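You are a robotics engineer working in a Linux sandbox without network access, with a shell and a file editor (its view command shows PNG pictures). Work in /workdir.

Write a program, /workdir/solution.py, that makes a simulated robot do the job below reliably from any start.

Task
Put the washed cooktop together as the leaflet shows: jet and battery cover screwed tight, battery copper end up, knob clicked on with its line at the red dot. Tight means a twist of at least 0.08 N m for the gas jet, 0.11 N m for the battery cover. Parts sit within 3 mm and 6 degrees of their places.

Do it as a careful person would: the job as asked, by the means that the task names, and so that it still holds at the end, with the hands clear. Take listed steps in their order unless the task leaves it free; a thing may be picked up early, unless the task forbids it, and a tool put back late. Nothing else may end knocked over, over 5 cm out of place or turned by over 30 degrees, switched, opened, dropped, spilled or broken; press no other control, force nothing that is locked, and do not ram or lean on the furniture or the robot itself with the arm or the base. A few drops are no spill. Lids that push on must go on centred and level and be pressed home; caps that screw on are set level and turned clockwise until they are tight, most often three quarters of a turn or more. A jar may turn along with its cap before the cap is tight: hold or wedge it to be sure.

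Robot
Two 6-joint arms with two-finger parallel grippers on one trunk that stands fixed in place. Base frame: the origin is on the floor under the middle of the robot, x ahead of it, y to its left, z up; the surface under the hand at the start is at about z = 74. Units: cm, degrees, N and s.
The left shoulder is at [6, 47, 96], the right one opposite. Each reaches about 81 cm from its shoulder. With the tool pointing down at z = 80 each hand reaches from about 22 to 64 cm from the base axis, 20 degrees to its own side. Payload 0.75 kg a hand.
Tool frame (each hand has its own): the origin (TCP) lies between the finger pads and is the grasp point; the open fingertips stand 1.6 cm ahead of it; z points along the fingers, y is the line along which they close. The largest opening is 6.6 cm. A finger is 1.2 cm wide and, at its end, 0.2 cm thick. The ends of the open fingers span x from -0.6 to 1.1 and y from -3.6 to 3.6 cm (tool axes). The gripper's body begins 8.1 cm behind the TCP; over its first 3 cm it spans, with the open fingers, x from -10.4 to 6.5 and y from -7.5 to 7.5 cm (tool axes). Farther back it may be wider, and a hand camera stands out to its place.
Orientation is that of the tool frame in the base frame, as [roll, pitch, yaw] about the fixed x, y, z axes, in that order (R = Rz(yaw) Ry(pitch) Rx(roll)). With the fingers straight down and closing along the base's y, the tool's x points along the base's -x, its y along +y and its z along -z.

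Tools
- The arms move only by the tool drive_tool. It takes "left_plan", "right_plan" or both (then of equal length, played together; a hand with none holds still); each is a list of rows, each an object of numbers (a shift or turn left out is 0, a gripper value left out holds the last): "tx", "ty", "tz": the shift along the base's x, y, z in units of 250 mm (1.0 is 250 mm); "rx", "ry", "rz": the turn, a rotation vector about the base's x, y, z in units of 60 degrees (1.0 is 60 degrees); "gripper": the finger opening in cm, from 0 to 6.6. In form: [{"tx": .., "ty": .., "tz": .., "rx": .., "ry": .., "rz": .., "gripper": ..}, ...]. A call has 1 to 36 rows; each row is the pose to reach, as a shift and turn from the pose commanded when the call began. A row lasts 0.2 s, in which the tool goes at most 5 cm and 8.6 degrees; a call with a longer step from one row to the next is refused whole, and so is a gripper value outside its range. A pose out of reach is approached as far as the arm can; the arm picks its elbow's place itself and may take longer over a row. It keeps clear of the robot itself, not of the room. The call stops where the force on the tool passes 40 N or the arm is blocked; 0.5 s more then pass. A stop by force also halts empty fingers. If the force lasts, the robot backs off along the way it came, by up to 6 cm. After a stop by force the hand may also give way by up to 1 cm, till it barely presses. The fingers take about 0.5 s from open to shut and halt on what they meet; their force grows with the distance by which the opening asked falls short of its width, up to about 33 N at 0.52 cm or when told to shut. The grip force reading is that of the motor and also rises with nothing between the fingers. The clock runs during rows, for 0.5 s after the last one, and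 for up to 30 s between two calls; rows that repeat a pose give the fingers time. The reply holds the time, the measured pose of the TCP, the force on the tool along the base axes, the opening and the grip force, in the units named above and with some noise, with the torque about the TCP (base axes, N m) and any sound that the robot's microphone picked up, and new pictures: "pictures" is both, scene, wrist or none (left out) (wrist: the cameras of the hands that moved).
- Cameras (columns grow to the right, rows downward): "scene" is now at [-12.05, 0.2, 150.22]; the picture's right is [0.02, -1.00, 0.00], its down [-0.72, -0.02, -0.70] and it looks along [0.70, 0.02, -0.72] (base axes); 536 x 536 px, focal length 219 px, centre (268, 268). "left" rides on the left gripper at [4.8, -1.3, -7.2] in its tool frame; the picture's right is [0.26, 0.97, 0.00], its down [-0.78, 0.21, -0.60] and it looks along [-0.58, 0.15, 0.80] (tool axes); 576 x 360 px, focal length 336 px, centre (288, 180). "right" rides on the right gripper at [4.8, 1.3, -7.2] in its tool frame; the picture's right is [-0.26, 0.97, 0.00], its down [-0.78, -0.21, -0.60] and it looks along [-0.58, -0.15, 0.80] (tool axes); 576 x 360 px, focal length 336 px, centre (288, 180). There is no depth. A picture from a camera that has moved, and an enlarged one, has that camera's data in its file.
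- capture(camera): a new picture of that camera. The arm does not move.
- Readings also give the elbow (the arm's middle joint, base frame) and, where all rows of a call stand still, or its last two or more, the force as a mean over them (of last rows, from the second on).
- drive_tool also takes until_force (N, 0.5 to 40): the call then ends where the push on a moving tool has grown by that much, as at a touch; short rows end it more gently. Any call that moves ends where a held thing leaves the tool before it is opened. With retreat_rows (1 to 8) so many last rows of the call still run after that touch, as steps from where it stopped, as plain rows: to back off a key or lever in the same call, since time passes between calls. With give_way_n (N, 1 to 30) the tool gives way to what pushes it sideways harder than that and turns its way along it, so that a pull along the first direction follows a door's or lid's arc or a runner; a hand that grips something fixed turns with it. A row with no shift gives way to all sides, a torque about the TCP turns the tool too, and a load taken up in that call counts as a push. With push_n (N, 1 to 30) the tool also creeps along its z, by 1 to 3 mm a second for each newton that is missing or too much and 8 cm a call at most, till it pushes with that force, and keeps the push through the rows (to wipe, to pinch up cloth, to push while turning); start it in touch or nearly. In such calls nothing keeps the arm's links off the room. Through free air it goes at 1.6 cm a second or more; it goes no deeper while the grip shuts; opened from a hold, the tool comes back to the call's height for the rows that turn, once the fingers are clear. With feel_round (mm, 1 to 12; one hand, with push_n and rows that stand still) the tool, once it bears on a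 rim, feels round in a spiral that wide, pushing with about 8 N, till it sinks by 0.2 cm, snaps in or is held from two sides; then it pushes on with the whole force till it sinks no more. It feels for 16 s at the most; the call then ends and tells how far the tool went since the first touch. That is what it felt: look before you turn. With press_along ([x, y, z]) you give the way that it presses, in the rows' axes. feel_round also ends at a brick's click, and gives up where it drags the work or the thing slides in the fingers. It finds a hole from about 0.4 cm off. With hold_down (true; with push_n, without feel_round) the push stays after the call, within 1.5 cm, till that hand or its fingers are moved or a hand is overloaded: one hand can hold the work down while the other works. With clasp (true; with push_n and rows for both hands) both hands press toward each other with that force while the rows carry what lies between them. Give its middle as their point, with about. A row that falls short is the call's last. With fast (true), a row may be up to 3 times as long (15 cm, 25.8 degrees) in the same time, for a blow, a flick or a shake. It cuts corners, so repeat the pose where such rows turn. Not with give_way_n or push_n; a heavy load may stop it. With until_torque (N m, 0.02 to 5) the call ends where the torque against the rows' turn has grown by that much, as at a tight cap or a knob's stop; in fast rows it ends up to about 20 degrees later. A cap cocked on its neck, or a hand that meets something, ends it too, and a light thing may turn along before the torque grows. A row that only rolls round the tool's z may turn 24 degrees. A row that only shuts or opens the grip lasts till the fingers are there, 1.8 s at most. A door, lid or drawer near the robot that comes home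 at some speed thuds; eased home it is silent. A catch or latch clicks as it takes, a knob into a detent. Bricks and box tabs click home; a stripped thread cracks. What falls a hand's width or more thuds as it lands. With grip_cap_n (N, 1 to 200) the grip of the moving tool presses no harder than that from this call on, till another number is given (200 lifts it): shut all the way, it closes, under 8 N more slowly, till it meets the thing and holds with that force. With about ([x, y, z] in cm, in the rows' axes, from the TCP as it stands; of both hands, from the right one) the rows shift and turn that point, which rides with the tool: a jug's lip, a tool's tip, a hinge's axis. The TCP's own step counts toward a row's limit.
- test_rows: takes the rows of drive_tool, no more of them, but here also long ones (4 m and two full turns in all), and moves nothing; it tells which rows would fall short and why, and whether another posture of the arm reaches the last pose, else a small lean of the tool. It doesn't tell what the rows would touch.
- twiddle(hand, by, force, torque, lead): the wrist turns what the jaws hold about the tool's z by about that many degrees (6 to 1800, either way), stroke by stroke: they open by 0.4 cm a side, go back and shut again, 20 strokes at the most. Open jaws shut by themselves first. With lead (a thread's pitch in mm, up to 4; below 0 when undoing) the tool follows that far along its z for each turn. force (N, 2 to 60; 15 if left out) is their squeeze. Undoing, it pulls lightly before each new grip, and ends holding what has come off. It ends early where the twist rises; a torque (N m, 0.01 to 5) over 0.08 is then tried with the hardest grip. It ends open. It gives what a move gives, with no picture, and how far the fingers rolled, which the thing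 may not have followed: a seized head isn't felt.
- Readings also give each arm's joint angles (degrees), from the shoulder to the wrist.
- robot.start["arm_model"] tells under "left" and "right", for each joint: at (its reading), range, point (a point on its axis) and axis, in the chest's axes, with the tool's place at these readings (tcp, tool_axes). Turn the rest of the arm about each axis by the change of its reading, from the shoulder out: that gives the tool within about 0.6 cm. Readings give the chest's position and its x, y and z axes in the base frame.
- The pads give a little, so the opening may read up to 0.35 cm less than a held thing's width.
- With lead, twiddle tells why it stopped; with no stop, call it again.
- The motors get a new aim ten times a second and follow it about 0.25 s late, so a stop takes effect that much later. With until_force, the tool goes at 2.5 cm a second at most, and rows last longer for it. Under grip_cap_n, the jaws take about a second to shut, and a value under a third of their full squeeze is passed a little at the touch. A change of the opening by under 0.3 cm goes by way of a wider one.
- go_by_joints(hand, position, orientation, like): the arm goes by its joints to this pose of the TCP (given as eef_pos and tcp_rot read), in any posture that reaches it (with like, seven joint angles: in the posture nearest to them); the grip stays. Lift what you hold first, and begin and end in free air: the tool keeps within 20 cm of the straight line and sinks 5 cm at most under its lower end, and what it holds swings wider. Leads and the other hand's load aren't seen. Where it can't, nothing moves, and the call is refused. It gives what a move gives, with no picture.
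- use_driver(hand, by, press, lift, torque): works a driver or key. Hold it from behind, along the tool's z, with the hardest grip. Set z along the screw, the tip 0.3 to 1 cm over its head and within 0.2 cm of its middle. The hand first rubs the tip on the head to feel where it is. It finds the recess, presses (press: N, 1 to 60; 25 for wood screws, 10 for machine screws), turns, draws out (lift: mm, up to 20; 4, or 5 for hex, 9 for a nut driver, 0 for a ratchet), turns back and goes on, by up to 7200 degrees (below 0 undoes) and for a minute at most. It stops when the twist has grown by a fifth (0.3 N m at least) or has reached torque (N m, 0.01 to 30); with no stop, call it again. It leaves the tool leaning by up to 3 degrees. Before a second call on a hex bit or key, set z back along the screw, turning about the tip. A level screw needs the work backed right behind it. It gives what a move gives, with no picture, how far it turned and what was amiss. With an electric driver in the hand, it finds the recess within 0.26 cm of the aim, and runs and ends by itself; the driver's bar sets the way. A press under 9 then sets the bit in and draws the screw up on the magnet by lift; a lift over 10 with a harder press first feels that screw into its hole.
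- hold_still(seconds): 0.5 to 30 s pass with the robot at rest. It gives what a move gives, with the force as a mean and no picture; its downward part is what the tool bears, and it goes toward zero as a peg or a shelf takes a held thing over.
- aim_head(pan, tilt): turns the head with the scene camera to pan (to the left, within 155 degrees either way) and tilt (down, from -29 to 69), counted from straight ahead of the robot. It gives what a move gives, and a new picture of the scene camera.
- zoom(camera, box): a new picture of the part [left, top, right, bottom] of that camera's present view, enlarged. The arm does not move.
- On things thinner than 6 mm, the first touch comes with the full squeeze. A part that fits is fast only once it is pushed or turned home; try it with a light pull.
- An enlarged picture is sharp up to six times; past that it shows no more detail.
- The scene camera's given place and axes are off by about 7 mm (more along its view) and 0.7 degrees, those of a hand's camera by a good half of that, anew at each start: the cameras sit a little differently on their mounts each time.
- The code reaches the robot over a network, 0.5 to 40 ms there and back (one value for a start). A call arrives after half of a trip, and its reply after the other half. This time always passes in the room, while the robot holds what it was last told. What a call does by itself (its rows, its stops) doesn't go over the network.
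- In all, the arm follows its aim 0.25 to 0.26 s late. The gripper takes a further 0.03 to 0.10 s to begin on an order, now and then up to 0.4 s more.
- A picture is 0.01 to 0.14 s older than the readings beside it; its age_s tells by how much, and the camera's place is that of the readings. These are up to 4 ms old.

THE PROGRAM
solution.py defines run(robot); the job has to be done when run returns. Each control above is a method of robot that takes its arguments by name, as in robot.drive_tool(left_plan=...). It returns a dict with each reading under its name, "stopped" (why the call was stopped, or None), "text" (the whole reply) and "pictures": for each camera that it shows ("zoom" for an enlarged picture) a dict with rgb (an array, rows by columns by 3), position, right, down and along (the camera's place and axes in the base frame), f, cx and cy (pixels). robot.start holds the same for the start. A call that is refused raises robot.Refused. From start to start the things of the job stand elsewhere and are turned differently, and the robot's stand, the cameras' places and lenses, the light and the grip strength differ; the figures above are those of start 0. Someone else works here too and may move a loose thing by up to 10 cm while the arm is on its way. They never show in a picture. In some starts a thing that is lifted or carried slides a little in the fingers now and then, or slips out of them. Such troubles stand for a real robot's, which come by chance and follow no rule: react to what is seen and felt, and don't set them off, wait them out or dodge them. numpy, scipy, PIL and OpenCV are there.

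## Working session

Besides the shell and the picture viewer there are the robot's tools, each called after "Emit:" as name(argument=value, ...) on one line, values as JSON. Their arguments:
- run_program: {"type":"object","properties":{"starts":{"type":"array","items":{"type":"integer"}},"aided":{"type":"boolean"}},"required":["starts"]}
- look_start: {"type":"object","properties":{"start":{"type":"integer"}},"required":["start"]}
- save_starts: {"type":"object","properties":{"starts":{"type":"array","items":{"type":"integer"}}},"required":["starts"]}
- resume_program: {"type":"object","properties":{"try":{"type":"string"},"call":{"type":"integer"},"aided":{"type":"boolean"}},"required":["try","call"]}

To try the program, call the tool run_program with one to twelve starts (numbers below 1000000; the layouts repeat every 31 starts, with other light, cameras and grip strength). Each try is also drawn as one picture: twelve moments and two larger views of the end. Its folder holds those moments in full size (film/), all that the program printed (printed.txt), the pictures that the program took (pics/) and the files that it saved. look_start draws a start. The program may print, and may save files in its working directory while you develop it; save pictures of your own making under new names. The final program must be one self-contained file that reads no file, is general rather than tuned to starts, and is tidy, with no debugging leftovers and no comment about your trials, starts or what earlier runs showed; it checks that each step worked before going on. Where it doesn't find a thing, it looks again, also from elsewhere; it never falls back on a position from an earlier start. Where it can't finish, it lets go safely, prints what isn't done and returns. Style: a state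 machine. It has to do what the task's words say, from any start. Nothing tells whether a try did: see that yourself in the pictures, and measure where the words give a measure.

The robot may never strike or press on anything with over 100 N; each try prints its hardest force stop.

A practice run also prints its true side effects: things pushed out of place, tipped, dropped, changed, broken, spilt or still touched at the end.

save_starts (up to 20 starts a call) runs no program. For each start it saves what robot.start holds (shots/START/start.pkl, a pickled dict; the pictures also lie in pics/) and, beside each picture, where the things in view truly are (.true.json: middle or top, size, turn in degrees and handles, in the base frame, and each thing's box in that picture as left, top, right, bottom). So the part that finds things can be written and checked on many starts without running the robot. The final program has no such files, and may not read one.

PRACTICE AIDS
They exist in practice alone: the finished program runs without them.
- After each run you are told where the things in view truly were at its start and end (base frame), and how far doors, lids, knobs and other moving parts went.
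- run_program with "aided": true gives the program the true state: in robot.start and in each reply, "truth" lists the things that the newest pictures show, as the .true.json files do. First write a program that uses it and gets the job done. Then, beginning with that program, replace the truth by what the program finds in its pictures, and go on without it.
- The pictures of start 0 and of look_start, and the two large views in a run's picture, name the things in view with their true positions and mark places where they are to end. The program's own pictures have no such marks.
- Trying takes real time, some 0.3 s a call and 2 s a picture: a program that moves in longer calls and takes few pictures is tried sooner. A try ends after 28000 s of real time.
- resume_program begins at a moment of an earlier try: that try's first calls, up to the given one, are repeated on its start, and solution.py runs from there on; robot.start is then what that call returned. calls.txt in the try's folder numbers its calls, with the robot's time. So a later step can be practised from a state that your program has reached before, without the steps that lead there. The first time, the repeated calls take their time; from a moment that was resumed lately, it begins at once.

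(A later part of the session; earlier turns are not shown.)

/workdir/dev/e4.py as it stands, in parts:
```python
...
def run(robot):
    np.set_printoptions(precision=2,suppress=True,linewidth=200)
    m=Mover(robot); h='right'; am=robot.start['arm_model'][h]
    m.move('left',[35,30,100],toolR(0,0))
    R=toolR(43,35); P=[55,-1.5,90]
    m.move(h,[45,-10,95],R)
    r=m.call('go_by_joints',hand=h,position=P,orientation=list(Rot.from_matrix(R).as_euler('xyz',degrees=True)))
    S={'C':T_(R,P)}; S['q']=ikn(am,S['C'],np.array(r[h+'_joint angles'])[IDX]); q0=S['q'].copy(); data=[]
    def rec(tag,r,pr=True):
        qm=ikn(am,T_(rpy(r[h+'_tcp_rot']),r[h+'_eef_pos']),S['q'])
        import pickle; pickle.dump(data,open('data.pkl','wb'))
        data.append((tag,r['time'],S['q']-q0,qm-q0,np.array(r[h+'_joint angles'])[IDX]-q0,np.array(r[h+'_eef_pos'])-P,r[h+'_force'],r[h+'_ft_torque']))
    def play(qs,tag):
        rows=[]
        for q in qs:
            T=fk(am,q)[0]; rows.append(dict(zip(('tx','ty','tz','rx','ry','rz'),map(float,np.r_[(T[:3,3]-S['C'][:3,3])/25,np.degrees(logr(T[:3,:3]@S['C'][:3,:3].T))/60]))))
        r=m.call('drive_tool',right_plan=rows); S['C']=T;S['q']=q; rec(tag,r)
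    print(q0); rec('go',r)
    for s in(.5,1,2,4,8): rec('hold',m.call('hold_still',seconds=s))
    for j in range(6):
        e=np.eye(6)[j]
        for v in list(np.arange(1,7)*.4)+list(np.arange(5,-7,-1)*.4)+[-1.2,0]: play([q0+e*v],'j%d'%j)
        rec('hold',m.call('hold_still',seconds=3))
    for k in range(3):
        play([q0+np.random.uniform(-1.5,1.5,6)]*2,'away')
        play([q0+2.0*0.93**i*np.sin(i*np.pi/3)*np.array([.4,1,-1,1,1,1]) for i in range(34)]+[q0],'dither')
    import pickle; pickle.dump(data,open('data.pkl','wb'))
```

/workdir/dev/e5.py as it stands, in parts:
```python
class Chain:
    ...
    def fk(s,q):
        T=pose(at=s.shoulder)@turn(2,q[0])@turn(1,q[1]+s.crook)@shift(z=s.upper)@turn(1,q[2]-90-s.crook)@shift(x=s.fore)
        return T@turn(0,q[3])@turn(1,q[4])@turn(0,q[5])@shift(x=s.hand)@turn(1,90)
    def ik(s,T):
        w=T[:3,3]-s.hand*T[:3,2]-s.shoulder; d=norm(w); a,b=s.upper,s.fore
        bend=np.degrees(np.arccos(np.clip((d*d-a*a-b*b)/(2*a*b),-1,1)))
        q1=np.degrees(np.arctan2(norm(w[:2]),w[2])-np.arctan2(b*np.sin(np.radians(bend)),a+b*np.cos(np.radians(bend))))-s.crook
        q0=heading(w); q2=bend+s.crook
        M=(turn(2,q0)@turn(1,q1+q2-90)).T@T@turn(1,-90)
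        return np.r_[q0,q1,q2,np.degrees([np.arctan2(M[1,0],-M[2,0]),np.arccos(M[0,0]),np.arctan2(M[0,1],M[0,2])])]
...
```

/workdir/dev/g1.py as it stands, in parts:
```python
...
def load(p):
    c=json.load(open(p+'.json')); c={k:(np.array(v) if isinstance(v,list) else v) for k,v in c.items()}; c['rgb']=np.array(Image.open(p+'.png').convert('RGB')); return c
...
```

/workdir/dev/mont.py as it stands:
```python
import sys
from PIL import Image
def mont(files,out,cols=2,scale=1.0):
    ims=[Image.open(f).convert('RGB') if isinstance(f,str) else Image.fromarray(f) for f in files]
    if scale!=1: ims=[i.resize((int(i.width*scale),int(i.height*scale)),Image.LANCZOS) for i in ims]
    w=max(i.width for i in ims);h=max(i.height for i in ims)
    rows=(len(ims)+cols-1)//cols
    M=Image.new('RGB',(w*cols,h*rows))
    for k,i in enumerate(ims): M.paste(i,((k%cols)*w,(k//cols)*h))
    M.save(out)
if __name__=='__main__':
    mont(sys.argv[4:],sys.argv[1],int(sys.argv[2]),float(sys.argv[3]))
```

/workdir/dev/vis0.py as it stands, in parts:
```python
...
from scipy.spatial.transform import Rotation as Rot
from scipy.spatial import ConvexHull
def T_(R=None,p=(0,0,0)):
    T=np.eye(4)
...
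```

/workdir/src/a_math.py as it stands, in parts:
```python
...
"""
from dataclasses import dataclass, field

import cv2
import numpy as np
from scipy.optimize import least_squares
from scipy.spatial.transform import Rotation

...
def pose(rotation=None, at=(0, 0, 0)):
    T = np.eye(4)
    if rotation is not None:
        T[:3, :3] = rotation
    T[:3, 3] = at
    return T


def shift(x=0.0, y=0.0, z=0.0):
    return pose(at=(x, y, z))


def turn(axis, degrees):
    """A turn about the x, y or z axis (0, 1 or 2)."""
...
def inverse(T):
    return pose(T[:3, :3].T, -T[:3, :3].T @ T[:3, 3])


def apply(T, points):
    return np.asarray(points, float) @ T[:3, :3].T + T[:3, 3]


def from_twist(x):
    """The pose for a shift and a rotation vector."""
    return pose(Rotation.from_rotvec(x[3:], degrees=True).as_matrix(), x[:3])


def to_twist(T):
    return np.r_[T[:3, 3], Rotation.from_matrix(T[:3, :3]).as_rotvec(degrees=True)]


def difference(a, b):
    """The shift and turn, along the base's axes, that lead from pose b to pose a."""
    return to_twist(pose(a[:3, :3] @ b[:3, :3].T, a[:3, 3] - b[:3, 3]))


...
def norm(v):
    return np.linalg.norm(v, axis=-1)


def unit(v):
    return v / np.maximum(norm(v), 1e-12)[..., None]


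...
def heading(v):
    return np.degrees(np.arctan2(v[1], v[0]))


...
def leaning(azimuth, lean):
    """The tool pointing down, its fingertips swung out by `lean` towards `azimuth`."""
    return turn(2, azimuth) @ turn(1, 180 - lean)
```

```bash
cd /workdir && cat > /tmp/t1.py <<'E'
import pickle,numpy as np
exec(open('src/a_math.py').read()); exec(open('dev/e5.py').read())
np.set_printoptions(precision=2,suppress=True,linewidth=220)
d=pickle.load(open('runs/009_start16/data.pkl','rb'))
st=pickle.load(open('shots/16/start.pkl','rb')); ch=Chain(st['arm_model']['right'])
q0=ch.ik(shift(55,-1.5,90)@leaning(43,35)); print(q0)
def jac(q): 
    T=ch.fk(q); return np.array([difference(ch.fk(q+1e-3*e),T)/1e-3 for e in np.eye(6)]).T
rows=[]
for tag,t,qc,qm,qr,p,F,M in data if (data:=d) else []:
    J=jac(q0+qm); tau=J[:3].T@np.array(F)*0.573+J[3:].T@np.array(M)
    rows.append((tag,qc-qm,tau,qm,qc))
L=np.array([r[1] for r in rows]);T=np.array([r[2] for r in rows])
for j in range(6):
    A=np.c_[L[:,j],np.ones(len(L))]; k=np.linalg.lstsq(A,T[:,j],rcond=None)[0]
    print(j,k,'res',(T[:,j]-A@k).std(),'tau sd',T[:,j].std(),'range',T[:,j].min(),T[:,j].max(),'lag',L[:,j].min(),L[:,j].max())
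for j in range(6):
    R=[r for r in rows if r[0]=='j%d'%j]
    print('j',j); print(np.array([[r[4][j] for r in R],[r[3][j] for r in R],[r[2][j] for r in R]]))
E
python3 /tmp/t1.py
```

```text
[42.85 46.81 54.32  0.12 43.87 -0.21]
0 [-0.53  0.06] res 0.3378049003932998 tau sd 0.33932949879775626 range -1.1070135450528622 0.7868328426533912 lag -0.22632124686062838 0.22757250745711843
1 [-1.59 -1.5 ] res 1.0701499377386203 tau sd 1.3047060524038439 range -2.9219973704684503 4.24394651149697 lag -2.751139224439811 -0.09969941684612138
2 [-1.17  0.16] res 1.7715117158484974 tau sd 1.8058028458542836 range -3.119113468301082 3.986223253919152 lag -1.3258147615471785 0.2238499583244291
3 [ 0.   -0.02] res 0.08258744266435375 tau sd 0.08258781774340286 range -0.2349162864316271 0.21566063520063866 lag -0.6182252461911583 0.658964825246847
4 [-0.85  0.24] res 1.1332133672827394 tau sd 1.161211365097482 range -2.5515084999704736 2.6230307645192443 lag -0.8931945252566109 0.5121459108267459
5 [-0.03 -0.02] res 0.048583702229239384 tau sd 0.04916102336645214 range -0.10617874086872045 0.10465918193901441 lag -0.5116027153136886 0.6471146749990755
j 0
[[ 0.4   0.8   1.2   1.6   2.    2.4   2.    1.6   1.2   0.8   0.4   0.   -0.4  -0.8  -1.2  -1.6  -2.   -2.4  -1.2   0.  ]
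 [ 0.21  0.69  1.16  1.48  1.88  2.17  2.09  1.7   1.23  0.92  0.34  0.12 -0.37 -0.73 -1.15 -1.55 -2.01 -2.37 -1.27  0.05]
 [ 0.01  0.1   0.06  0.51  0.05 -0.01  0.44  0.34  0.19 -0.48  0.22  0.25 -0.04  0.54  0.11  0.67 -0.77  0.56  0.03 -0.24]]
j 1
[[ 0.4   0.8   1.2   1.6   2.    2.4   2.    1.6   1.2   0.8   0.4   0.   -0.4  -0.8  -1.2  -1.6  -2.   -2.4  -1.2   0.  ]
 [ 0.89  1.05  1.36  1.74  2.18  2.5   2.6   2.6   2.47  2.61  2.62  2.51  1.93  1.53  1.29  1.01  0.75  0.16  0.16  0.48]
 [-0.39 -1.94 -2.92 -2.25 -1.65 -1.67 -1.96  1.2   2.63 -0.35  0.37  1.47  3.01  2.06  2.37  4.24  3.43  2.68 -0.41 -0.97]]
j 2
[[ 0.4   0.8   1.2   1.6   2.    2.4   2.    1.6   1.2   0.8   0.4   0.   -0.4  -0.8  -1.2  -1.6  -2.   -2.4  -1.2   0.  ]
 [ 0.21  1.06  1.12  2.05  1.98  2.2   1.97  1.73  1.63  1.41  1.05  0.79  0.13 -0.23 -0.43 -0.69 -1.53 -2.14 -1.24  0.16]
 [-0.98  0.92 -2.01  0.99 -0.54 -1.21  0.98  3.14  3.04 -1.11  3.31  3.24  3.33  3.4   3.93  2.81  3.11  3.71 -2.1  -2.16]]
j 3
[[ 0.4   0.8   1.2   1.6   2.    2.4   2.    1.6   1.2   0.8   0.4   0.   -0.4  -0.8  -1.2  -1.6  -2.   -2.4  -1.2   0.  ]
 [ 0.35  1.1   1.17  1.58  1.58  1.87  1.87  1.86  1.29  1.05  0.98  0.42 -0.02 -0.18 -0.68 -1.39 -1.5  -1.99 -1.86 -0.3 ]
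 [ 0.01 -0.11 -0.13 -0.15 -0.06 -0.08  0.03 -0.08 -0.04  0.18 -0.07  0.04  0.11  0.05  0.09  0.06  0.09 -0.03 -0.07  0.04]]
j 4
[[ 0.4   0.8   1.2   1.6   2.    2.4   2.    1.6   1.2   0.8   0.4   0.   -0.4  -0.8  -1.2  -1.6  -2.   -2.4  -1.2   0.  ]
 [ 0.2   0.29  1.39  1.64  1.63  2.53  2.11  1.87  1.92  0.95  0.97  0.8   0.39  0.09 -0.54 -1.25 -1.12 -1.91 -1.48  0.38]
 [-0.3  -1.83  1.33  0.9  -0.7   1.45 -1.42  1.11  2.05 -1.6   1.37  2.3   0.81  1.7  -0.66 -0.61  1.34 -0.07 -1.21  1.09]]
j 5
[[ 0.4   0.8   1.2   1.6   2.    2.4   2.    1.6   1.2   0.8   0.4   0.   -0.4  -0.8  -1.2  -1.6  -2.   -2.4  -1.2   0.  ]
 [ 0.24  0.52  0.69  1.25  2.04  2.41  2.42  1.86  1.3   1.29  0.77  0.38 -0.16 -0.54 -1.09 -1.09 -1.64 -2.18 -1.63 -0.65]
 [ 0.01 -0.09 -0.11  0.07 -0.02 -0.06 -0.02 -0.04 -0.05 -0.01 -0.   -0.   -0.01  0.   -0.01 -0.   -0.02  0.02 -0.09 -0.09]]
```

```bash
cd /workdir && python3 - <<'E'
s=open('src/a_math.py').read()
s=s.replace("from dataclasses import dataclass, field\n","from dataclasses import dataclass, field\nfrom functools import cached_property, lru_cache\nfrom itertools import product\n")
s=s.replace("from scipy.spatial.transform","from scipy.spatial import ConvexHull\nfrom scipy.spatial.transform")
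s=s.rstrip()+'''


def corners(xs, ys, zs):
    return np.array(list(product(xs, ys, zs)), float)


def steps(reach, step):
    """Even steps from -reach to reach, with zero among them."""
    count = int(np.ceil(reach / step - 1e-9))
    return np.linspace(-reach, reach, 2 * count + 1)
'''
open('src/a_math.py','w').write(s)
E
cat > src/b_shapes.py <<'E'


# ---------------------------------------------------------------- shapes

class Swept:
    """A solid: a profile of (radius, height) corners swept round the z axis or a rectangle."""

    def __init__(self, colour, profile, at=np.eye(4), sides=32, core=(0, 0)):
        self.colour, self.back, self.square = colour, inverse(at), sides == 4
        self.profile, self.core = np.array(profile, float), np.array(core, float)
        angles = (np.arange(sides) + 0.5) * 2 * np.pi / sides
        rays = np.c_[np.cos(angles), np.sin(angles)]
        rays = np.sign(rays) if self.square else rays * (1 + 3.3 / sides ** 2)
        rings = [np.c_[np.sign(rays) * core + max(r, 1e-4) * rays, np.full(sides, z)]
                 for r, z in profile]
        self.vertices = apply(at, np.concatenate(rings))
        a = np.arange(len(self.vertices)).reshape(-1, sides)
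        b, d = np.roll(a, -1, 1), np.roll(a, -1, 0)
        c = np.roll(b, -1, 0)
        self.faces = np.concatenate([np.stack(f, -1).reshape(-1, 3) for f in ((a, b, c), (a, c, d))])

    def distance(self, points):
        p = apply(self.back, points)
        beyond = np.abs(p[:, :2]) - self.core
        radius = beyond.max(1) if self.square else norm(np.maximum(beyond, 0))
        to = np.c_[radius + 1e-6, p[:, 2]][:, None] - self.profile
        side = np.roll(self.profile, -1, 0) - self.profile
        along = np.clip((to * side).sum(2) / (side * side).sum(1), 0, 1)
        gap = norm(to - along[..., None] * side).min(1)
        spans = (to[..., 1] < 0) != (to[..., 1] < side[:, 1])
        left = (side[:, 0] * to[..., 1] - side[:, 1] * to[..., 0]) * side[:, 1] > 0
        return np.where((spans & left).sum(1) % 2 == 1, -gap, gap)


class Hull:
    """The convex solid that some points span."""

    def __init__(self, colour, points):
        hull = ConvexHull(points)
        self.colour, self.vertices, self.planes = colour, hull.points, hull.equations
        a, b, c = self.vertices[hull.simplices.T]
        outward = (np.cross(b - a, c - a) * self.planes[:, :3]).sum(1) > 0
        self.faces = np.where(outward[:, None], hull.simplices, hull.simplices[:, ::-1])

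    def distance(self, points):
        return (points @ self.planes[:, :3].T + self.planes[:, 3]).max(1)


def block(colour, xs, ys, zs):
    return Hull(colour, corners(xs, ys, zs))


def rod(colour, radius, bottom, top, at=np.eye(4), sides=32):
    return Swept(colour, [(0, bottom), (radius, bottom), (radius, top), (0, top)], at, sides)


def tube(colour, inner, outer, bottom, top, at=np.eye(4), sides=32, core=(0, 0)):
    profile = [(inner, bottom), (outer, bottom), (outer, top), (inner, top)]
    return Swept(colour, profile, at, sides, core)


class Shape:
    """Solids joined into one body, as a mesh to match with pictures and as a volume to avoid."""

    def __init__(self, *solids):
        self.solids = solids
        self.vertices = np.concatenate([s.vertices for s in solids])
        firsts = np.cumsum([0] + [len(s.vertices) for s in solids])
        self.faces = np.concatenate([s.faces + first for s, first in zip(solids, firsts)])
        self.colours = np.concatenate([[s.colour] * len(s.faces) for s in solids])
        a, b, c = self.vertices[self.faces.T]
        self.areas, self.normals = norm(np.cross(b - a, c - a)) / 2, unit(np.cross(b - a, c - a))
        self.triangles = self.vertices[self.faces[self.areas > 1e-3]]
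        self.boxes = np.array([[s.vertices.min(0), s.vertices.max(0)] for s in solids])
        self.centre = (self.vertices.min(0) + self.vertices.max(0)) / 2
        self.radius = norm(self.vertices - self.centre).max()

    @cached_property
    def edges(self):
        """The two ends and the two faces of each edge, and whether it is sharp."""
        ends = np.sort(self.faces[:, [0, 1, 1, 2, 2, 0]].reshape(-1, 2))
        order = np.lexsort(ends.T)
        ends, faces = ends[order[::2]], (order // 3).reshape(-1, 2)
        flatness = (self.normals[faces[:, 0]] * self.normals[faces[:, 1]]).sum(1)
        keep = (flatness < 0.99999) & (norm(np.subtract(*self.vertices[ends.T])) > 2e-3)
        return self.vertices[ends[keep]], faces[keep], flatness[keep] < 0.88

    @cached_property
    def skin(self):
        """Points spread evenly over the surface, and the face of each."""
        count = np.arange(400) + 0.5
        faces = np.searchsorted(np.cumsum(self.areas), count / len(count) * self.areas.sum())
        u, v = np.sqrt(count * 0.7549 % 1)[:, None], (count * 0.5698 % 1)[:, None]
        a, b, c = self.vertices[self.faces[faces].T]
        return a * (1 - u) + b * u * (1 - v) + c * u * v, faces

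    @cached_property
    def probes(self):
        """Surface points that stand for the body in tests for room."""
        points = np.r_[self.vertices, self.skin[0]]
        cells = np.round(points / max(self.radius / 7, 0.3))
        return points[np.unique(cells, axis=0, return_index=True)[1]]

    def distance(self, points, far):
        """How far each point is outside the body; `far` stands for anything farther."""
        gaps = np.full(len(points), float(far))
        for solid, (low, high) in zip(self.solids, self.boxes):
            near = ((points > low - far) & (points < high + far)).all(1)
            if near.any():
                gaps[near] = np.minimum(gaps[near], solid.distance(points[near]))
        return gaps


@dataclass(eq=False)
class Thing:
    shape: Shape
    pose: np.ndarray

    @property
    def centre(self):
        return apply(self.pose, self.shape.centre)

    def at(self, T):
        return Thing(self.shape, T)


def gaps_to(things, points, far=2.5):
    """How far each point is from the nearest of the things, up to `far`."""
    gaps = np.full(len(points), float(far))
    for thing in things:
        near = norm(points - thing.centre) < thing.shape.radius + far
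        if near.any():
            inside = apply(inverse(thing.pose), points[near])
            gaps[near] = np.minimum(gaps[near], thing.shape.distance(inside, far))
    return gaps


def hidden(eye, points, things):
    """Which of the points the things hide from the eye."""
    lengths, blocked = norm(points - eye), np.zeros(len(points), bool)
    for thing in things:
        back = inverse(thing.pose)
        rays, origin = unit(points - eye) @ back[:3, :3].T, apply(back, eye)
        to = thing.shape.centre - origin
        passing = norm(to - np.clip(rays @ to, 0, lengths)[:, None] * rays)
        near = np.flatnonzero((passing < thing.shape.radius) & ~blocked)
        if not len(near):
            continue
        a, b, c = (thing.shape.triangles - origin).transpose(1, 0, 2)
        normal = np.cross(b - a, c - a)
        depth = (normal * a).sum(1)
        a, b, c, normal, depth = (v[depth < 0] for v in (a, b, c, normal, depth))
        rays = rays[near]
        i, j = np.nonzero((rays @ np.cross(a, b).T <= 0) & (rays @ np.cross(b, c).T <= 0))
        inside = (rays[i] * np.cross(c, a)[j]).sum(1) <= 0
        before = depth[j] > (rays[i] * normal[j]).sum(1) * (lengths[near[i]] - 0.04)
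        blocked[near[i[inside & before]]] = True
    return blocked
E
cat > src/c_models.py <<'E'


# ---------------------------------------------------------------- the things of the job

TABLE_TOP, TRAY_FLOOR, PLATE_HEIGHT = 74.0, 0.4, 6.8

# The cooktop's frame lies on its plate, in the middle of the burner, with x towards the back.
STEM, RED_DOT, WELL = shift(-14, -6.8), shift(-11.2, -6.8), shift(-14.3, 7.2)
SOCKETS = [turn(2, 72 * k) @ shift(9.4) @ turn(2, 180) for k in range(5)]
COOKTOP = Shape(
    block("grey", (-18.5, 11.5), (-12.5, 12.5), (-2.8, 0)),
    Swept("white", [(2.12, 0.01), (2.62, 0.01), (2.62, 0.7), (2.24, 0.7), (2.12, 0.58)]),
    rod("brass", 0.3, 0.01, 0.8, sides=12),
    rod("brass", 0.3, 0.01, 1.35, STEM, sides=12),
    rod("red", 0.35, 0, 0.012, RED_DOT, sides=12),
    tube("dark", 0.8, 1.05, 0.01, 1.0, WELL),
    *[tube("dark", 0.62, 0.92, 0.01, 1.8, at, sides=4, core=(0.3, 0)) for at in SOCKETS])
COOKTOP_FOOT = Shape(block("red", (-17.5, 10.5), (-11.5, 11.5), (-PLATE_HEIGHT, -2.8)))

# Each part's frame lies in the middle of its foot, with z up when it is in its place.
JET = Shape(Swept("brass", [(0, 0), (0.86, 0), (0.86, 1.6), (0, 2.0)], sides=24))
GUARD = Shape(Swept("dark", [(2.76, 0), (6.8, 0), (7.2, 1.7), (7.0, 1.7), (6.6, 0.2), (2.76, 0.2)],
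                    sides=48))
CUP = Shape(Swept("white", [(1.3, 0), (2.02, 0), (2.02, 2.3), (2.9, 2.3), (2.9, 3.2), (2.02, 3.2),
                            (2.02, 3.68), (1.9, 3.8), (1.42, 3.8), (1.3, 3.68)]))
RING = Shape(tube("brass", 2.13, 2.9, 0, 1.4))
CROWN = Shape(Swept("brass", [(0.6, 0), (1.15, 0), (1.15, 0.8), (1.7, 0.8), (1.7, 3.0), (0.6, 3.0)]))
CAP = Shape(Swept("dark", [(0, 0), (0.48, 0), (0.48, 0.9), (1.9, 0.9), (1.9, 1.2), (1.5, 1.55),
                           (0.8, 1.74), (0, 1.8)]))
SUPPORT = Shape(
    block("dark", (-0.78, 0.78), (-0.5, 0.5), (0, 8.4)),
    Hull("dark", np.r_[corners([0.78], (-0.5, 0.5), (6.2, 8.4)),
                       corners([5.4], (-0.5, 0.5), (7.5, 8.3))]))
BATTERY = Shape(rod("blue", 0.7, 0, 3.3, sides=24), rod("copper", 0.7, 3.3, 4.88, sides=24),
                rod("grey", 0.27, 4.88, 5.0, sides=12))
KNOB = Shape(rod("dark", 2.1, 0, 0.7), block("dark", (-1.95, 1.95), (-0.575, 0.575), (0.71, 2.8)),
             block("white", (0.5, 1.93), (-0.16, 0.16), (2.801, 2.815)))
COVER = Shape(Swept("dark", [(0, 0), (1.48, 0), (1.48, 2.46), (1.34, 2.6), (0, 2.6)]))


# ---------------------------------------------------------------- the robot's own shape

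def finger_section(z, opening, side):
    """The four corners of a finger at a place along the tool's z."""
    part = (1.6 - z) / 5.8
    xs = (-0.133 - 2.07 * part, 0.856 + 1.16 * part)
    ys = np.array([0.573 * part, 0.165 + 2.57 * part]) + opening / 2
    return corners(xs, side * ys, [z])


@lru_cache(maxsize=None)
def finger_shape(opening):
    return Shape(*[Hull("dark", np.r_[finger_section(1.6, opening, side),
                                      finger_section(-4.2, opening, side)]) for side in (-1, 1)])


@lru_cache(maxsize=None)
def knuckle_shape(opening):
    ys = np.array([0.3, 3.0]) + opening / 2
    return Shape(*[Hull("dark", np.r_[finger_section(-3.4, opening, side),
                                      corners((-2.8, 2.8), side * ys, (-5.4, -8.1))])
                   for side in (-1, 1)])


def palm_shape(camera_side):
    """The gripper's rail and motor, the hand camera, and the bracket opposite to it."""
    return Shape(block("dark", (-3.1, 3.1), (-7.5, 7.5), (-11, -8.1)),
                 block("dark", (-3.2, 3.2), (-3.2, 3.2), (-22, -11)),
                 block("dark", (4.2, 6.6), np.array([0.2, 2.6]) * camera_side, (-9.4, -7.3)),
                 block("dark", (-10.4, -3), (-2.3, 2.3), (-15, -9.3)))


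LINK = Shape(rod("dark", 4.5, -2, 32, sides=8))
E
cat > src/d_vision.py <<'E'


# ---------------------------------------------------------------- pictures

DIRECTIONS = 8


class View:
    """A picture and the pose of the camera that took it."""

    def __init__(self, picture, place=None, white=None):
        self.rgb = picture["rgb"].astype(np.float32)
        self.f, self.middle = picture["f"], np.array([picture["cx"], picture["cy"]])
        self.size = np.array(self.rgb.shape[1::-1])
        axes = np.column_stack([picture["right"], picture["down"], picture["along"]])
        given = pose(Rotation.from_matrix(axes).as_matrix(), picture["position"])
        self.place, self.white = given if place is None else place, white

    @property
    def eye(self):
        return self.place[:3, 3]

    def project(self, points):
        p = (points - self.eye) @ self.place[:3, :3]
        return self.middle + self.f * p[..., :2] / np.maximum(p[..., 2:], 1e-3)

    def rays(self, pixels):
        flat = (np.asarray(pixels, float) - self.middle) / self.f
        return np.concatenate([flat, np.ones_like(flat[..., :1])], -1) @ self.place[:3, :3].T

    def on_level(self, pixels, z):
        rays = self.rays(pixels)
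        return self.eye + rays * (z - self.eye[2]) / np.minimum(rays[..., 2:], -1e-3)

    def shows(self, points, border=3):
        pixels = self.project(points)
        return ((pixels > border) & (pixels < self.size - border)).all(-1)

    def pixel_size(self, point):
        return norm(point - self.eye) / self.f

    def read(self, image, pixels, *layer):
        x, y = np.moveaxis(np.clip(pixels, 0, self.size - 1).astype(int), -1, 0)
        return image[(*layer, y, x)]

    @cached_property
    def smooth(self):
        return cv2.GaussianBlur(self.rgb, (0, 0), 0.7)

    @cached_property
    def edge_maps(self):
        """For each direction, how clearly an edge with that normal passes near each pixel."""
        image = np.log(cv2.GaussianBlur(self.rgb, (0, 0), 1.0) + 12)
        gx, gy = cv2.Sobel(image, -1, 1, 0) / 8, cv2.Sobel(image, -1, 0, 1) / 8
        xx, xy, yy = (gx * gx).sum(2), (gx * gy).sum(2), (gy * gy).sum(2)
        maps = []
        for angle in np.arange(DIRECTIONS) * np.pi / DIRECTIONS:
            c, s = float(np.cos(angle)), float(np.sin(angle))
            across = np.maximum(c * c * xx + 2 * c * s * xy + s * s * yy, 0)
            clear = np.maximum(np.sqrt(across) - np.sqrt(np.maximum(xx + yy - across, 0)), 0)
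            clear = cv2.dilate(clear / (clear + 0.06), np.ones((3, 3), np.uint8))
            clear = cv2.GaussianBlur(clear, (0, 0), 1.2)
            maps.append(clear - 0.5 * cv2.blur(clear, (25, 25)))
        return np.array(maps)

    def edges_near(self, pixels, normals, reach):
        """How far along each normal the four clearest edges lie; infinite where there are fewer."""
        offsets = np.arange(-reach - 1.5, reach + 1.51, 0.5)
        line = pixels[:, None] + offsets[:, None] * normals[:, None] - 0.5
        sideways = normals[:, None, ::-1] * (1.5, -1.5)
        colours = sum(cv2.remap(self.smooth, (line + k * sideways).astype(np.float32), None,
                                cv2.INTER_LINEAR, borderMode=cv2.BORDER_REPLICATE)
                      for k in (-1, 0, 1)) / 3
        slope = norm(colours[:, 4:] - colours[:, :-4]) / 3.46
        before, here, after = slope[:, :-2], slope[:, 1:-1], slope[:, 2:]
        strength = here / (colours[:, 3:-3].mean(2) + 25) * ((here > before) & (here >= after))
        found = offsets[3:-3] + (before - after) / np.minimum(before - 2 * here + after, -1e-9) / 4
        best = np.argsort(-strength, 1)[:, :4]
        found, strength = np.take_along_axis(found, best, 1), np.take_along_axis(strength, best, 1)
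        return np.where(strength > np.maximum(0.012, strength[:, :1] / 4), found, np.inf)


def outline(view, thing, others, count):
    """Points on the thing's edges that the view shows, with their normals in the picture."""
    ends, faces, sharp = thing.shape.edges
    eye = apply(inverse(thing.pose), view.eye)
    facing = (thing.shape.normals[faces] * (eye - ends[:, :1])).sum(2) > 0
    rim = facing[:, 0] != facing[:, 1]
    ends = apply(thing.pose, ends[rim | (sharp & facing[:, 0])])
    lengths = view.f * norm(unit(ends[:, 1] - view.eye) - unit(ends[:, 0] - view.eye))
    total = np.r_[0, np.cumsum(lengths)]
    marks = np.arange(1.0, total[-1], max(total[-1] / (5 * count), 2.0))
    edge = np.searchsorted(total, marks) - 1
    along = ends[edge, 1] - ends[edge, 0]
    points = ends[edge, 0] + along * ((marks - total[edge]) / lengths[edge])[:, None]
    keep = np.flatnonzero(view.shows(points))
    keep = keep[::len(keep) // (2 * count) + 1]
    keep = keep[~hidden(view.eye, points[keep], [thing, *others])]
    points, along = points[keep], along[keep]
    tangent = unit(view.project(points + 1e-3 * along) - view.project(points))
    return points, tangent[:, ::-1] * (-1, 1)


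@dataclass
class Fit:
    pose: np.ndarray
    agreement: float        # the share of the visible outline that lies on edges in the pictures
    information: np.ndarray


def refine(thing, views, others, spread, frame=None, reaches=(6, 4, 3, 2)):
    """Moves a thing till its edges lie on those in the pictures.

    `spread` is how far it is expected to be off, as a shift and a turn in `frame`.
    """
    frame = pose(at=thing.pose[:3, 3]) if frame is None else frame
    prior = np.diag(1 / np.square(spread))
    moved, fit = np.zeros(6), Fit(thing.pose, 0.0, np.zeros((6, 6)))
    for reach in reaches:
        slopes, offsets = [], []
        for view in views:
            points, normals = outline(view, thing.at(fit.pose), others, 200)
            if len(points) < 8:
                continue
            p = apply(inverse(view.place), points)
            slope = np.c_[normals, -(normals * p[:, :2]).sum(1) / p[:, 2]] * view.f / p[:, 2:]
            slope = slope @ view.place[:3, :3].T @ frame[:3, :3]
            arms = apply(inverse(frame), points) - moved[:3]
            slopes.append(np.c_[slope, np.radians(np.cross(arms, slope))])
            offsets.append(view.edges_near(view.project(points), normals, reach))
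        if not slopes:
            break
        slopes, offsets = np.concatenate(slopes), np.minimum(np.concatenate(offsets), 1e3)
        step = np.zeros(6)
        for scale in np.geomspace(max(reach / 1.5, 1), max(reach / 5, 0.8), 8):
            misses = offsets - (slopes @ step)[:, None]
            misses = np.take_along_axis(misses, np.abs(misses).argmin(1)[:, None], 1)[:, 0]
            weighted = slopes.T / (1 + (misses / scale) ** 2) ** 2 / 9
            information = weighted @ slopes
            step += np.linalg.solve(information + prior, weighted @ misses - prior @ (moved + step))
        moved += step
        fit = Fit(frame @ from_twist(moved) @ inverse(frame) @ thing.pose,
                  float(np.mean(np.abs(misses) < 1.2)), information)
    return fit


def edge_scores(view, thing, others, shifts, count=60):
    """For each shift of the thing, how well its outline meets edges; and how much of it shows."""
    points, normals = outline(view, thing, others, count)
    if len(points) < 8:
        return np.zeros(len(shifts)), 0
    layer = np.round(np.arctan2(normals[:, 1], normals[:, 0]) / np.pi * DIRECTIONS).astype(int)
    pixels = view.project(points + shifts[:, None])
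    return view.read(view.edge_maps, pixels, layer % DIRECTIONS).mean(1), len(points)


def line_up(view, thing, others, angle, spread):
    """Fits a large thing in one view whose camera may be turned by up to `angle` from its pose."""
    middle = view.eye + view.place[:3, 2] * norm(thing.centre - view.eye)
    frame, distance = pose(view.place[:3, :3], middle), norm(middle - view.eye)
    across = steps(distance * np.radians(angle), 3 * distance / view.f)
    shifts = corners(across, across, [0]) @ frame[:3, :3].T
    best = (-1, None)
    for roll, depth in product(steps(angle / 2, 2.5), steps(angle / 4, 1.2)):
        T = frame @ shift(z=depth) @ turn(2, roll) @ inverse(frame) @ thing.pose
        scores = edge_scores(view, thing.at(T), others, shifts, 100)[0]
        if scores.max() > best[0]:
            best = (scores.max(), pose(at=shifts[scores.argmax()]) @ T)
    return refine(thing.at(best[1]), [view], others, spread, reaches=(12, 8, 6, 4, 3, 2))
E
cat > src/e_arm.py <<'E'


# ---------------------------------------------------------------- arms

JOINT_LOW = np.array([-170, -98, 30, -168, 12, -168])
JOINT_HIGH = np.array([170, 67, 165, 168, 121, 168])
JOINT_PLAY = np.array([0.04, 0.72, 0.24, 0.16, 0.16, 0.16])   # a joint trails its command by this
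JOINT_SAG = np.array([0, -1.0, -0.4, 0, 0, 0])                # and rests this far beyond it
WIDEST = 6.6


class Trouble(Exception):
    """A step did not go as it should."""


class Chain:
    """The kinematics of an arm, as its motors reckon them."""

    def __init__(self, model, chest):
        points = np.array(model["point"])
        self.shoulder = points[1] + chest
        self.upper, self.fore = norm(points[3] - points[1]), norm(points[5] - points[3])
        self.hand = norm(np.array(model["tcp"]) - points[5])
        self.crook = np.degrees(np.arccos(np.clip(self.fore / self.upper, 0, 1)))

    def links(self, q):
        """The poses of the upper arm, the forearm and the tool, each with z along it."""
        upper = pose(at=self.shoulder) @ turn(2, q[0]) @ turn(1, q[1] + self.crook)
        fore = upper @ shift(z=self.upper) @ turn(1, q[2] - self.crook)
        tool = fore @ shift(z=self.fore) @ turn(2, q[3]) @ turn(1, q[4]) @ turn(2, q[5])
        return upper, fore, tool @ shift(z=self.hand)

    def tool(self, q):
        return self.links(q)[2]

    def joints(self, T):
        wrist = T[:3, 3] - self.hand * T[:3, 2] - self.shoulder
        a, b = self.upper, self.fore
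        bend = np.arccos(np.clip((wrist @ wrist - a * a - b * b) / (2 * a * b), -1, 1))
        drop = np.arctan2(norm(wrist[:2]), wrist[2]) - np.arctan2(b * np.sin(bend), a + b * np.cos(bend))
        swing, drop, bend = heading(wrist), np.degrees(drop), np.degrees(bend)
        M = (turn(2, swing) @ turn(1, drop + bend)).T @ T
        rest = np.arctan2(M[1, 2], M[0, 2]), np.arccos(min(M[2, 2], 1)), np.arctan2(M[2, 1], -M[2, 0])
        return np.r_[swing, drop - self.crook, bend + self.crook, np.degrees(rest)]


def allowed(q):
    return bool(((q >= JOINT_LOW) & (q <= JOINT_HIGH)).all())


class Arm:
    """One arm with its hand and camera. Its poses are true ones, by way of its calibration."""

    def __init__(self, rig, side):
        self.rig, self.side = rig, side
        self.outward = 1 if side == "left" else -1
        self.chain = Chain(rig.reply["arm_model"][side], np.array(rig.reply["chest position"]))
        self.palm = palm_shape(-self.outward)
        picture = rig.reply["pictures"][side]
        self.given_mount = inverse(self.read_pose()) @ View(picture).place
        self.lens = {key: picture[key] for key in ("f", "cx", "cy")}
        self.lag = np.zeros(6)
        self.white = None
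        self.set_errors(np.zeros(18))

    def set_errors(self, errors):
        """Takes on errors of the joints' zeros, of the camera's mount and of the arm's footing."""
        at = pose(at=self.chain.shoulder)
        self.zeros, self.mount = errors[:6], self.given_mount @ from_twist(errors[6:12])
        self.footing = at @ from_twist(errors[12:]) @ inverse(at)

    def reading(self, name):
        return self.rig.reply[f"{self.side}_{name}"]

    def read_pose(self):
        turned = Rotation.from_euler("xyz", self.reading("tcp_rot"), degrees=True)
        return pose(turned.as_matrix(), self.reading("eef_pos"))

    @property
    def q(self):
        return self.chain.joints(self.read_pose())

    @property
    def opening(self):
        return float(np.clip(self.reading("grip_width"), 0, WIDEST))

    @property
    def tool(self):
        return self.tool_at(self.q)

    def tool_at(self, q):
        return self.footing @ self.chain.tool(q + self.zeros)

    def joints_for(self, T):
        return self.chain.joints(inverse(self.footing) @ T) - self.zeros

    def reaches(self, T):
        return allowed(self.joints_for(T))

    def fingers(self, T=None, opening=None):
        T = self.tool if T is None else T
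        opening = round(self.opening if opening is None else opening, 2)
        return [Thing(finger_shape(opening), T), Thing(knuckle_shape(opening), T)]

    def body(self, q=None):
        """The arm and its hand as things, but for the fingers."""
        upper, fore, tool = self.chain.links((self.q if q is None else q) + self.zeros)
        return [Thing(shape, self.footing @ T)
                for shape, T in ((self.palm, tool), (LINK, fore), (LINK, upper))]

    def send(self, shifts, **options):
        """Plays rows, each a shift and turn from the present command, and maybe an opening."""
        scale = dict(tx=25, ty=25, tz=25, rx=60, ry=60, rz=60, gripper=1)
        rows = [{key: float(value / scale[key]) for key, value in zip(scale, row)} for row in shifts]
        return self.rig.call("drive_tool", **{f"{self.side}_plan": rows}, **options)

    def follow(self, path, opening=None, touching=False, **options):
        """Leads the joints along a path of at most 34 postures, taking up their play on the way."""
        start = last = self.q
        lag, rows = self.lag, []
        command = self.chain.tool(start + lag + JOINT_SAG)
        for q in path:
            moving = np.abs(q - last) > 0.06
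            taken_up = np.sign(q - last) * JOINT_PLAY
            lag = np.where(moving & ((taken_up - lag) * taken_up > 0), taken_up, lag)
            last = np.where(moving, q, last)
            row = difference(self.chain.tool(q + lag + JOINT_SAG), command)
            rows.append(row if opening is None else np.r_[row, opening])
        reply = self.send(rows + rows[-1:], **options)
        self.lag = path[-1] + lag - self.q
        if reply["stopped"] or not touching:
            self.lag = np.clip(self.lag, -JOINT_PLAY / 0.8, JOINT_PLAY / 0.8)
        return reply

    def travel(self, postures, opening=None):
        """Goes through some postures in free air, gathering and losing speed gently."""
        postures = np.array([self.q, *postures])
        fine = np.concatenate([np.linspace(a, b, 8, endpoint=False)
                               for a, b in zip(postures, postures[1:])] + [postures[-1:]])
        tools = [self.chain.tool(q) for q in fine]
        moves = [difference(a, b) for a, b in zip(tools, tools[1:])]
        costs = [max(norm(move[:3]) / 2.8, norm(move[3:]) / 6.0, np.abs(dq).max() / 8.0, 1e-6)
                 for move, dq in zip(moves, np.diff(fine, axis=0))]
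        total = np.r_[0, np.cumsum(costs)]
        count = int(total[-1]) + 3
        speeds = np.minimum(np.minimum(np.arange(1, count + 1), np.arange(count, 0, -1)), 2.5)
        marks = np.cumsum(speeds) / speeds.sum() * total[-1]
        path = np.array([np.interp(marks, total, joint) for joint in fine.T]).T
        for piece in np.array_split(path, -(-count // 34)):
            stopped = self.follow(piece, opening)["stopped"]
            if stopped:
                raise Trouble(f"the {self.side} arm was stopped: {stopped}")

    def look(self, target=None, radius=None):
        """A picture of the hand's camera, enlarged round a target if there is one."""
        return self.rig.look(self.side, self.lens, lambda: self.tool @ self.mount, self.white,
                             target, radius)


class Rig:
    """The robot, and the newest readings that it gave."""

    def __init__(self, robot):
        self.robot, self.reply = robot, dict(robot.start)
        self.left, self.right = Arm(self, "left"), Arm(self, "right")
        self.arms = (self.left, self.right)

    def other(self, arm):
        return self.left if arm is self.right else self.right

    def call(self, control, **arguments):
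        try:
            reply = getattr(self.robot, control)(**arguments)
        except self.robot.Refused as refusal:
            raise Trouble(f"the robot refused: {refusal}")
        self.reply.update(reply)
        return reply

    def look(self, camera, lens, place, white, target=None, radius=None):
        if target is not None:
            p = apply(inverse(place()), target)
            middle = np.array([lens["cx"], lens["cy"]])
            share = max(lens["f"] * radius * norm(p) / p[2] ** 2 / middle[1], 1 / 6)
            if p[2] > 0 and share < 0.9:
                half = middle * share
                at = np.clip(middle + lens["f"] * p[:2] / p[2], half, 2 * middle - half)
                box = [round(float(edge), 2) for edge in np.r_[at - half, at + half]]
                picture = self.call("zoom", camera=camera, box=box)["pictures"]["zoom"]
                return View(picture, place(), white)
        picture = self.call("capture", camera=camera)["pictures"][camera]
        return View(picture, place(), white)
E
cat > dev/lib.py <<'E'
import glob,sys,pickle,json,time
sys.path.insert(0,'/workdir/dev')
_src=''.join(open(f).read() for f in sorted(glob.glob('/workdir/src/*.py')))
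open('/tmp/_sol.py','w').write(_src)
exec(compile(_src,'/tmp/_sol.py','exec'))
from mont import mont
from PIL import Image
np.set_printoptions(precision=2,suppress=True,linewidth=200)
def loadpic(p):
    c=json.load(open(p+'.json')); c={k:(np.array(v) if isinstance(v,list) else v) for k,v in c.items()}; c['rgb']=np.array(Image.open(p+'.png').convert('RGB')); return c
def draw(view,things,others=(),scale=1,gamma=.7,cols=((0,255,0),(255,0,255),(0,255,255)),n=250):
    im=(255*(np.clip(view.rgb,0,255)/255.)**gamma).astype(np.uint8)
    if scale!=1: im=cv2.resize(im,None,fx=scale,fy=scale,interpolation=cv2.INTER_CUBIC)
    for i,t in enumerate(things):
        P,_=outline(view,t,[o for o in list(things)+list(others) if o is not t and o.shape is not t.shape],n)
        for p in view.project(P)*scale: im[int(p[1]),int(p[0])]=cols[i%len(cols)]; im[int(p[1])-1,int(p[0])]=cols[i%len(cols)]
    return im
class Fake:
    Refused=RuntimeError
    def __init__(s,n): s.start=pickle.load(open(f'/workdir/shots/{n}/start.pkl','rb'))
E
cat > /tmp/t2.py <<'E'
exec(open('/workdir/dev/lib.py').read())
for n in (0,5,16,20):
    rig=Rig(Fake(n))
    for a in rig.arms: print(a.chain.crook,a.q,a.reading('joint angles'),difference(a.tool,a.read_pose()),to_twist(a.given_mount))
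import time
st,log=pickle.load(open('runs/007_start16/log.pkl','rb'))
class F: start=st
rig=Rig(F); W=shift(54.65,-1.5,80.8); ims=[]
for nm,k,r in log[:60]:
    if r.get('pictures') and k.get('pictures') and len(ims)<6:
        rig.reply.update(r); h=list(r['pictures'])[0]; a=getattr(rig,h)
        v=View(r['pictures'][h],a.tool@a.mount); t=time.time()
        f=line_up(v,Thing(COOKTOP,W),a.fingers(),9,[3,3,3,5,5,5]); t1=time.time()
        g=refine(a.fingers()[0],[v],a.fingers()[1:],[.3,.3,.3,.4,.4,.4],reaches=(24,16,10,6,4,3,2))
        print(t1-t,time.time()-t1,f.agreement,difference(f.pose,W),g.agreement,to_twist(inverse(a.tool)@g.pose))
        ims.append(draw(v,[Thing(COOKTOP,f.pose)]+a.fingers(g.pose)))
mont(ims,'/tmp/a.png',3)
E
python3 /tmp/t2.py
```

```text
11.315002144438902 [-64.82  42.87  33.    -0.07 105.15 -64.53] [64.8, 43.0, 0.0, 32.8, 0.1, 105.2, 64.5] [-0.  0.  0.  0.  0. -0.] [  4.83  -1.35  -7.32 -31.06 -24.    72.42]
11.22388053137135 [ 16.51 -15.49 112.54   0.1   83.65  16.4 ] [16.5, -15.5, 0.0, 112.5, 0.1, 83.7, 16.4] [ 0.  0.  0. -0.  0.  0.] [  4.78   1.33  -7.25 -25.6  -33.43 100.83]
11.141118433875272 [-62.43  29.1   49.64  -0.02 102.29 -62.13] [62.4, 29.0, 0.0, 49.7, 0.1, 102.3, 62.1] [ 0.  0.  0.  0.  0. -0.] [  4.79  -1.3   -7.35 -31.06 -24.    72.44]
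11.32343264545445 [26.48 -5.89 93.24  0.13 93.37 26.28] [26.4, -5.7, 0.0, 93.1, 0.2, 93.4, 26.2] [ 0.  0.  0.  0. -0. -0.] [  4.83   1.4   -7.24 -25.57 -33.36 100.82]
11.243654491271117 [-54.95  30.97  51.99  -0.03  98.04 -54.65] [55.0, 31.1, 0.0, 51.8, 0.1, 98.1, 54.6] [0. 0. 0. 0. 0. 0.] [  4.82  -1.36  -7.37 -31.2  -23.98  72.38]
11.256849084840853 [39.12  0.86 88.85  0.13 91.09 39.02] [39.1, 0.8, 0.0, 88.9, 0.2, 91.1, 38.9] [ 0. -0. -0. -0.  0. -0.] [  4.73   1.32  -7.23 -25.79 -33.33 100.75]
11.210625860567896 [ 17.94   3.51 102.     0.01  76.17  17.82] [-18.0, 3.5, 0.0, 102.0, 0.0, 76.2, -17.9] [ 0.  0.  0.  0. -0. -0.] [  4.88  -1.25  -7.37 -31.13 -23.96  72.29]
11.238564730921393 [ 13.41  -1.11  81.28  -0.01 100.66  13.31] [13.4, -1.1, 0.0, 81.3, 0.0, 100.7, 13.3] [ 0.  0. -0.  0. -0. -0.] [  4.78   1.11  -7.28 -25.73 -33.34 100.71]
0.33203983306884766 0.015122413635253906 0.8477157360406091 [-0.14 -0.52 -0.98  0.92  2.39 -0.18] 0.7857142857142857 [-0.   -0.1  -0.36 -0.02  0.13  0.6 ]
0.297426700592041 0.014508962631225586 0.8127090301003345 [-0.21 -0.4  -0.8   1.29  2.56  0.24] 0.7679324894514767 [-0.   -0.1  -0.37 -0.02  0.12  0.6 ]
0.2953348159790039 0.015909910202026367 0.8583690987124464 [-0.21 -1.09 -1.19  0.39  2.86 -0.42] 0.7815126050420168 [-0.   -0.1  -0.34  0.01  0.15  0.53]
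0.3005795478820801 0.015569448471069336 0.86 [0.37 0.62 1.01 2.69 0.65 0.09] 0.7857142857142857 [-0.   -0.1  -0.36 -0.    0.14  0.6 ]
0.2831411361694336 0.014595746994018555 0.8709677419354839 [ 0.83 -0.16  0.38  1.47  0.88 -0.9 ] 0.7815126050420168 [-0.   -0.1  -0.36  0.    0.14  0.6 ]
0.26853203773498535 0.014673233032226562 0.8287037037037037 [-0.32 -0.28 -0.91  1.35  2.61  0.55] 0.7563025210084033 [-0.   -0.1  -0.37 -0.05  0.11  0.59]
```

View /tmp/a.png

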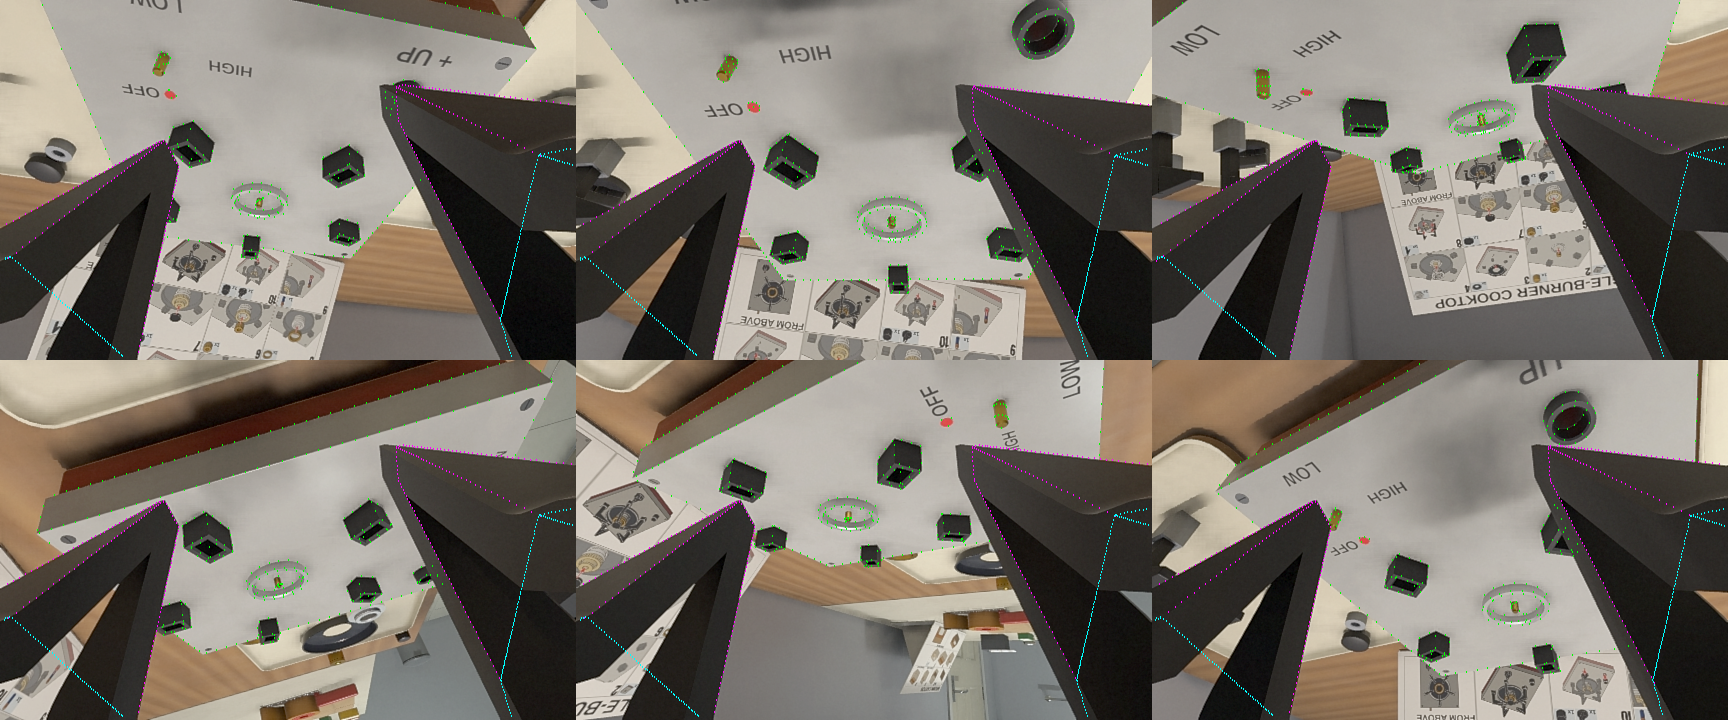

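```bash
cd /workdir && cat > /tmp/t3.py <<'E'
exec(open('/workdir/dev/lib.py').read())
rig=Rig(Fake(0)); a=rig.right
def viewpoint(arm,target,az,lean,roll,dist):
    T=leaning(heading(target-arm.chain.shoulder)-arm.outward*az,lean)@turn(2,-arm.outward*roll)
    C=T@arm.mount
    return pose(at=target-dist*C[:3,:3]@unit(np.array([0,-.2,1]))-C[:3,3])@T
PR=np.r_[[2.5]*6,[.4]*3,[.35]*3,[.1,.1,.3],[.3,.3,.1]]
def jac(q,cam):
    a.set_errors(np.zeros(18)); T0=a.tool_at(q)@(a.mount if cam else np.eye(4)); J=[]
    for e in np.eye(18):
        a.set_errors(e*1e-3); J.append(difference(a.tool_at(q)@(a.mount if cam else np.eye(4)),T0)/1e-3)
    a.set_errors(np.zeros(18)); return np.array(J).T
Bs=[np.array([55.3,-1,80.8]),np.array([44.3,-2,80.8])]
C=[]
for az,lean,roll,dist in product((-45,-25,0,25,45),(-25,-10,10,30,45),(-100,-50,0,50,100),(20,27,36)):
    Js=[]
    for B in Bs:
        T=viewpoint(a,B+[-6,0,0],az,lean,roll,dist); q=a.joints_for(T)
        low=min(apply(T,a.palm.vertices)[:,2].min(),T[2,3]-2)
        el=-(T@a.mount)[:3,:3]@unit(np.array([0,-.2,1]))
        if not allowed(q) or low<89 or el[2]<.5 or T[2,3]>112 or apply(T,a.palm.vertices)[:,0].max()>B[0]+8: break
        Js.append(jac(q,True)/np.array([.02,.02,.02,.06,.06,.06])[:,None]/(dist/20))
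    else: C.append(((az,lean,roll,dist),Js))
print(len(C))
W=[]
for B in Bs:
    w=[]
    for p,az,lean in[(B+[0,0,2],43,35),(B+[0,0,6],43,30),(B+[7,0,8],0,55),(B+[-14,-7,2],0,0),(B+[-14,7,4],55,20),((35,-27,82),90,20),((45,-45,75),0,0),((70,-40,75),5,40),(B+[3,-9,4],18,55)]:
        q=a.joints_for(pose(at=p)@leaning(az,lean)); w.append(jac(q,False)[:3])
    W.append(np.array(w))
def cost(S,show=False):
    c=0
    for k in range(2):
        H=np.diag(1/PR**2)+sum(C[i][1][k].T@C[i][1][k] for i in S); P=np.linalg.inv(H)
        v=np.einsum('nij,jk,nik->n',W[k],P,W[k]); c+=v.mean()
        if show: print(np.sqrt(v)*10)
    return c
for n in(7,9):
    S=list(range(0,len(C),len(C)//n))[:n]
    for it in range(3):
        for j in range(n):
            S[j]=min((i for i in range(len(C)) if i not in S[:j]+S[j+1:]),key=lambda i:cost(S[:j]+[i]+S[j+1:]))
    print(sorted([C[i][0] for i in S],key=lambda c:c[2])); cost(S,True)
E
python3 /tmp/t3.py
```

```text
92
[(-45, 45, -100, 27), (0, 10, -100, 20), (45, 30, -50, 27), (45, 45, 50, 36), (0, 10, 50, 20), (-45, 45, 50, 36), (45, 45, 100, 27)]
[0.36 0.34 0.41 0.33 0.35 0.46 0.59 0.64 0.44]
[0.38 0.36 0.4  0.34 0.37 0.45 0.63 0.72 0.46]
[(-45, 45, -100, 27), (0, 45, -100, 36), (0, 10, -100, 20), (-25, 45, -100, 27), (45, 30, -50, 27), (45, 45, 50, 36), (-45, 45, 50, 36), (0, 10, 50, 20), (45, 45, 100, 27)]
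[0.33 0.32 0.37 0.3  0.32 0.39 0.53 0.58 0.38]
[0.34 0.32 0.35 0.3  0.33 0.37 0.55 0.63 0.38]
```

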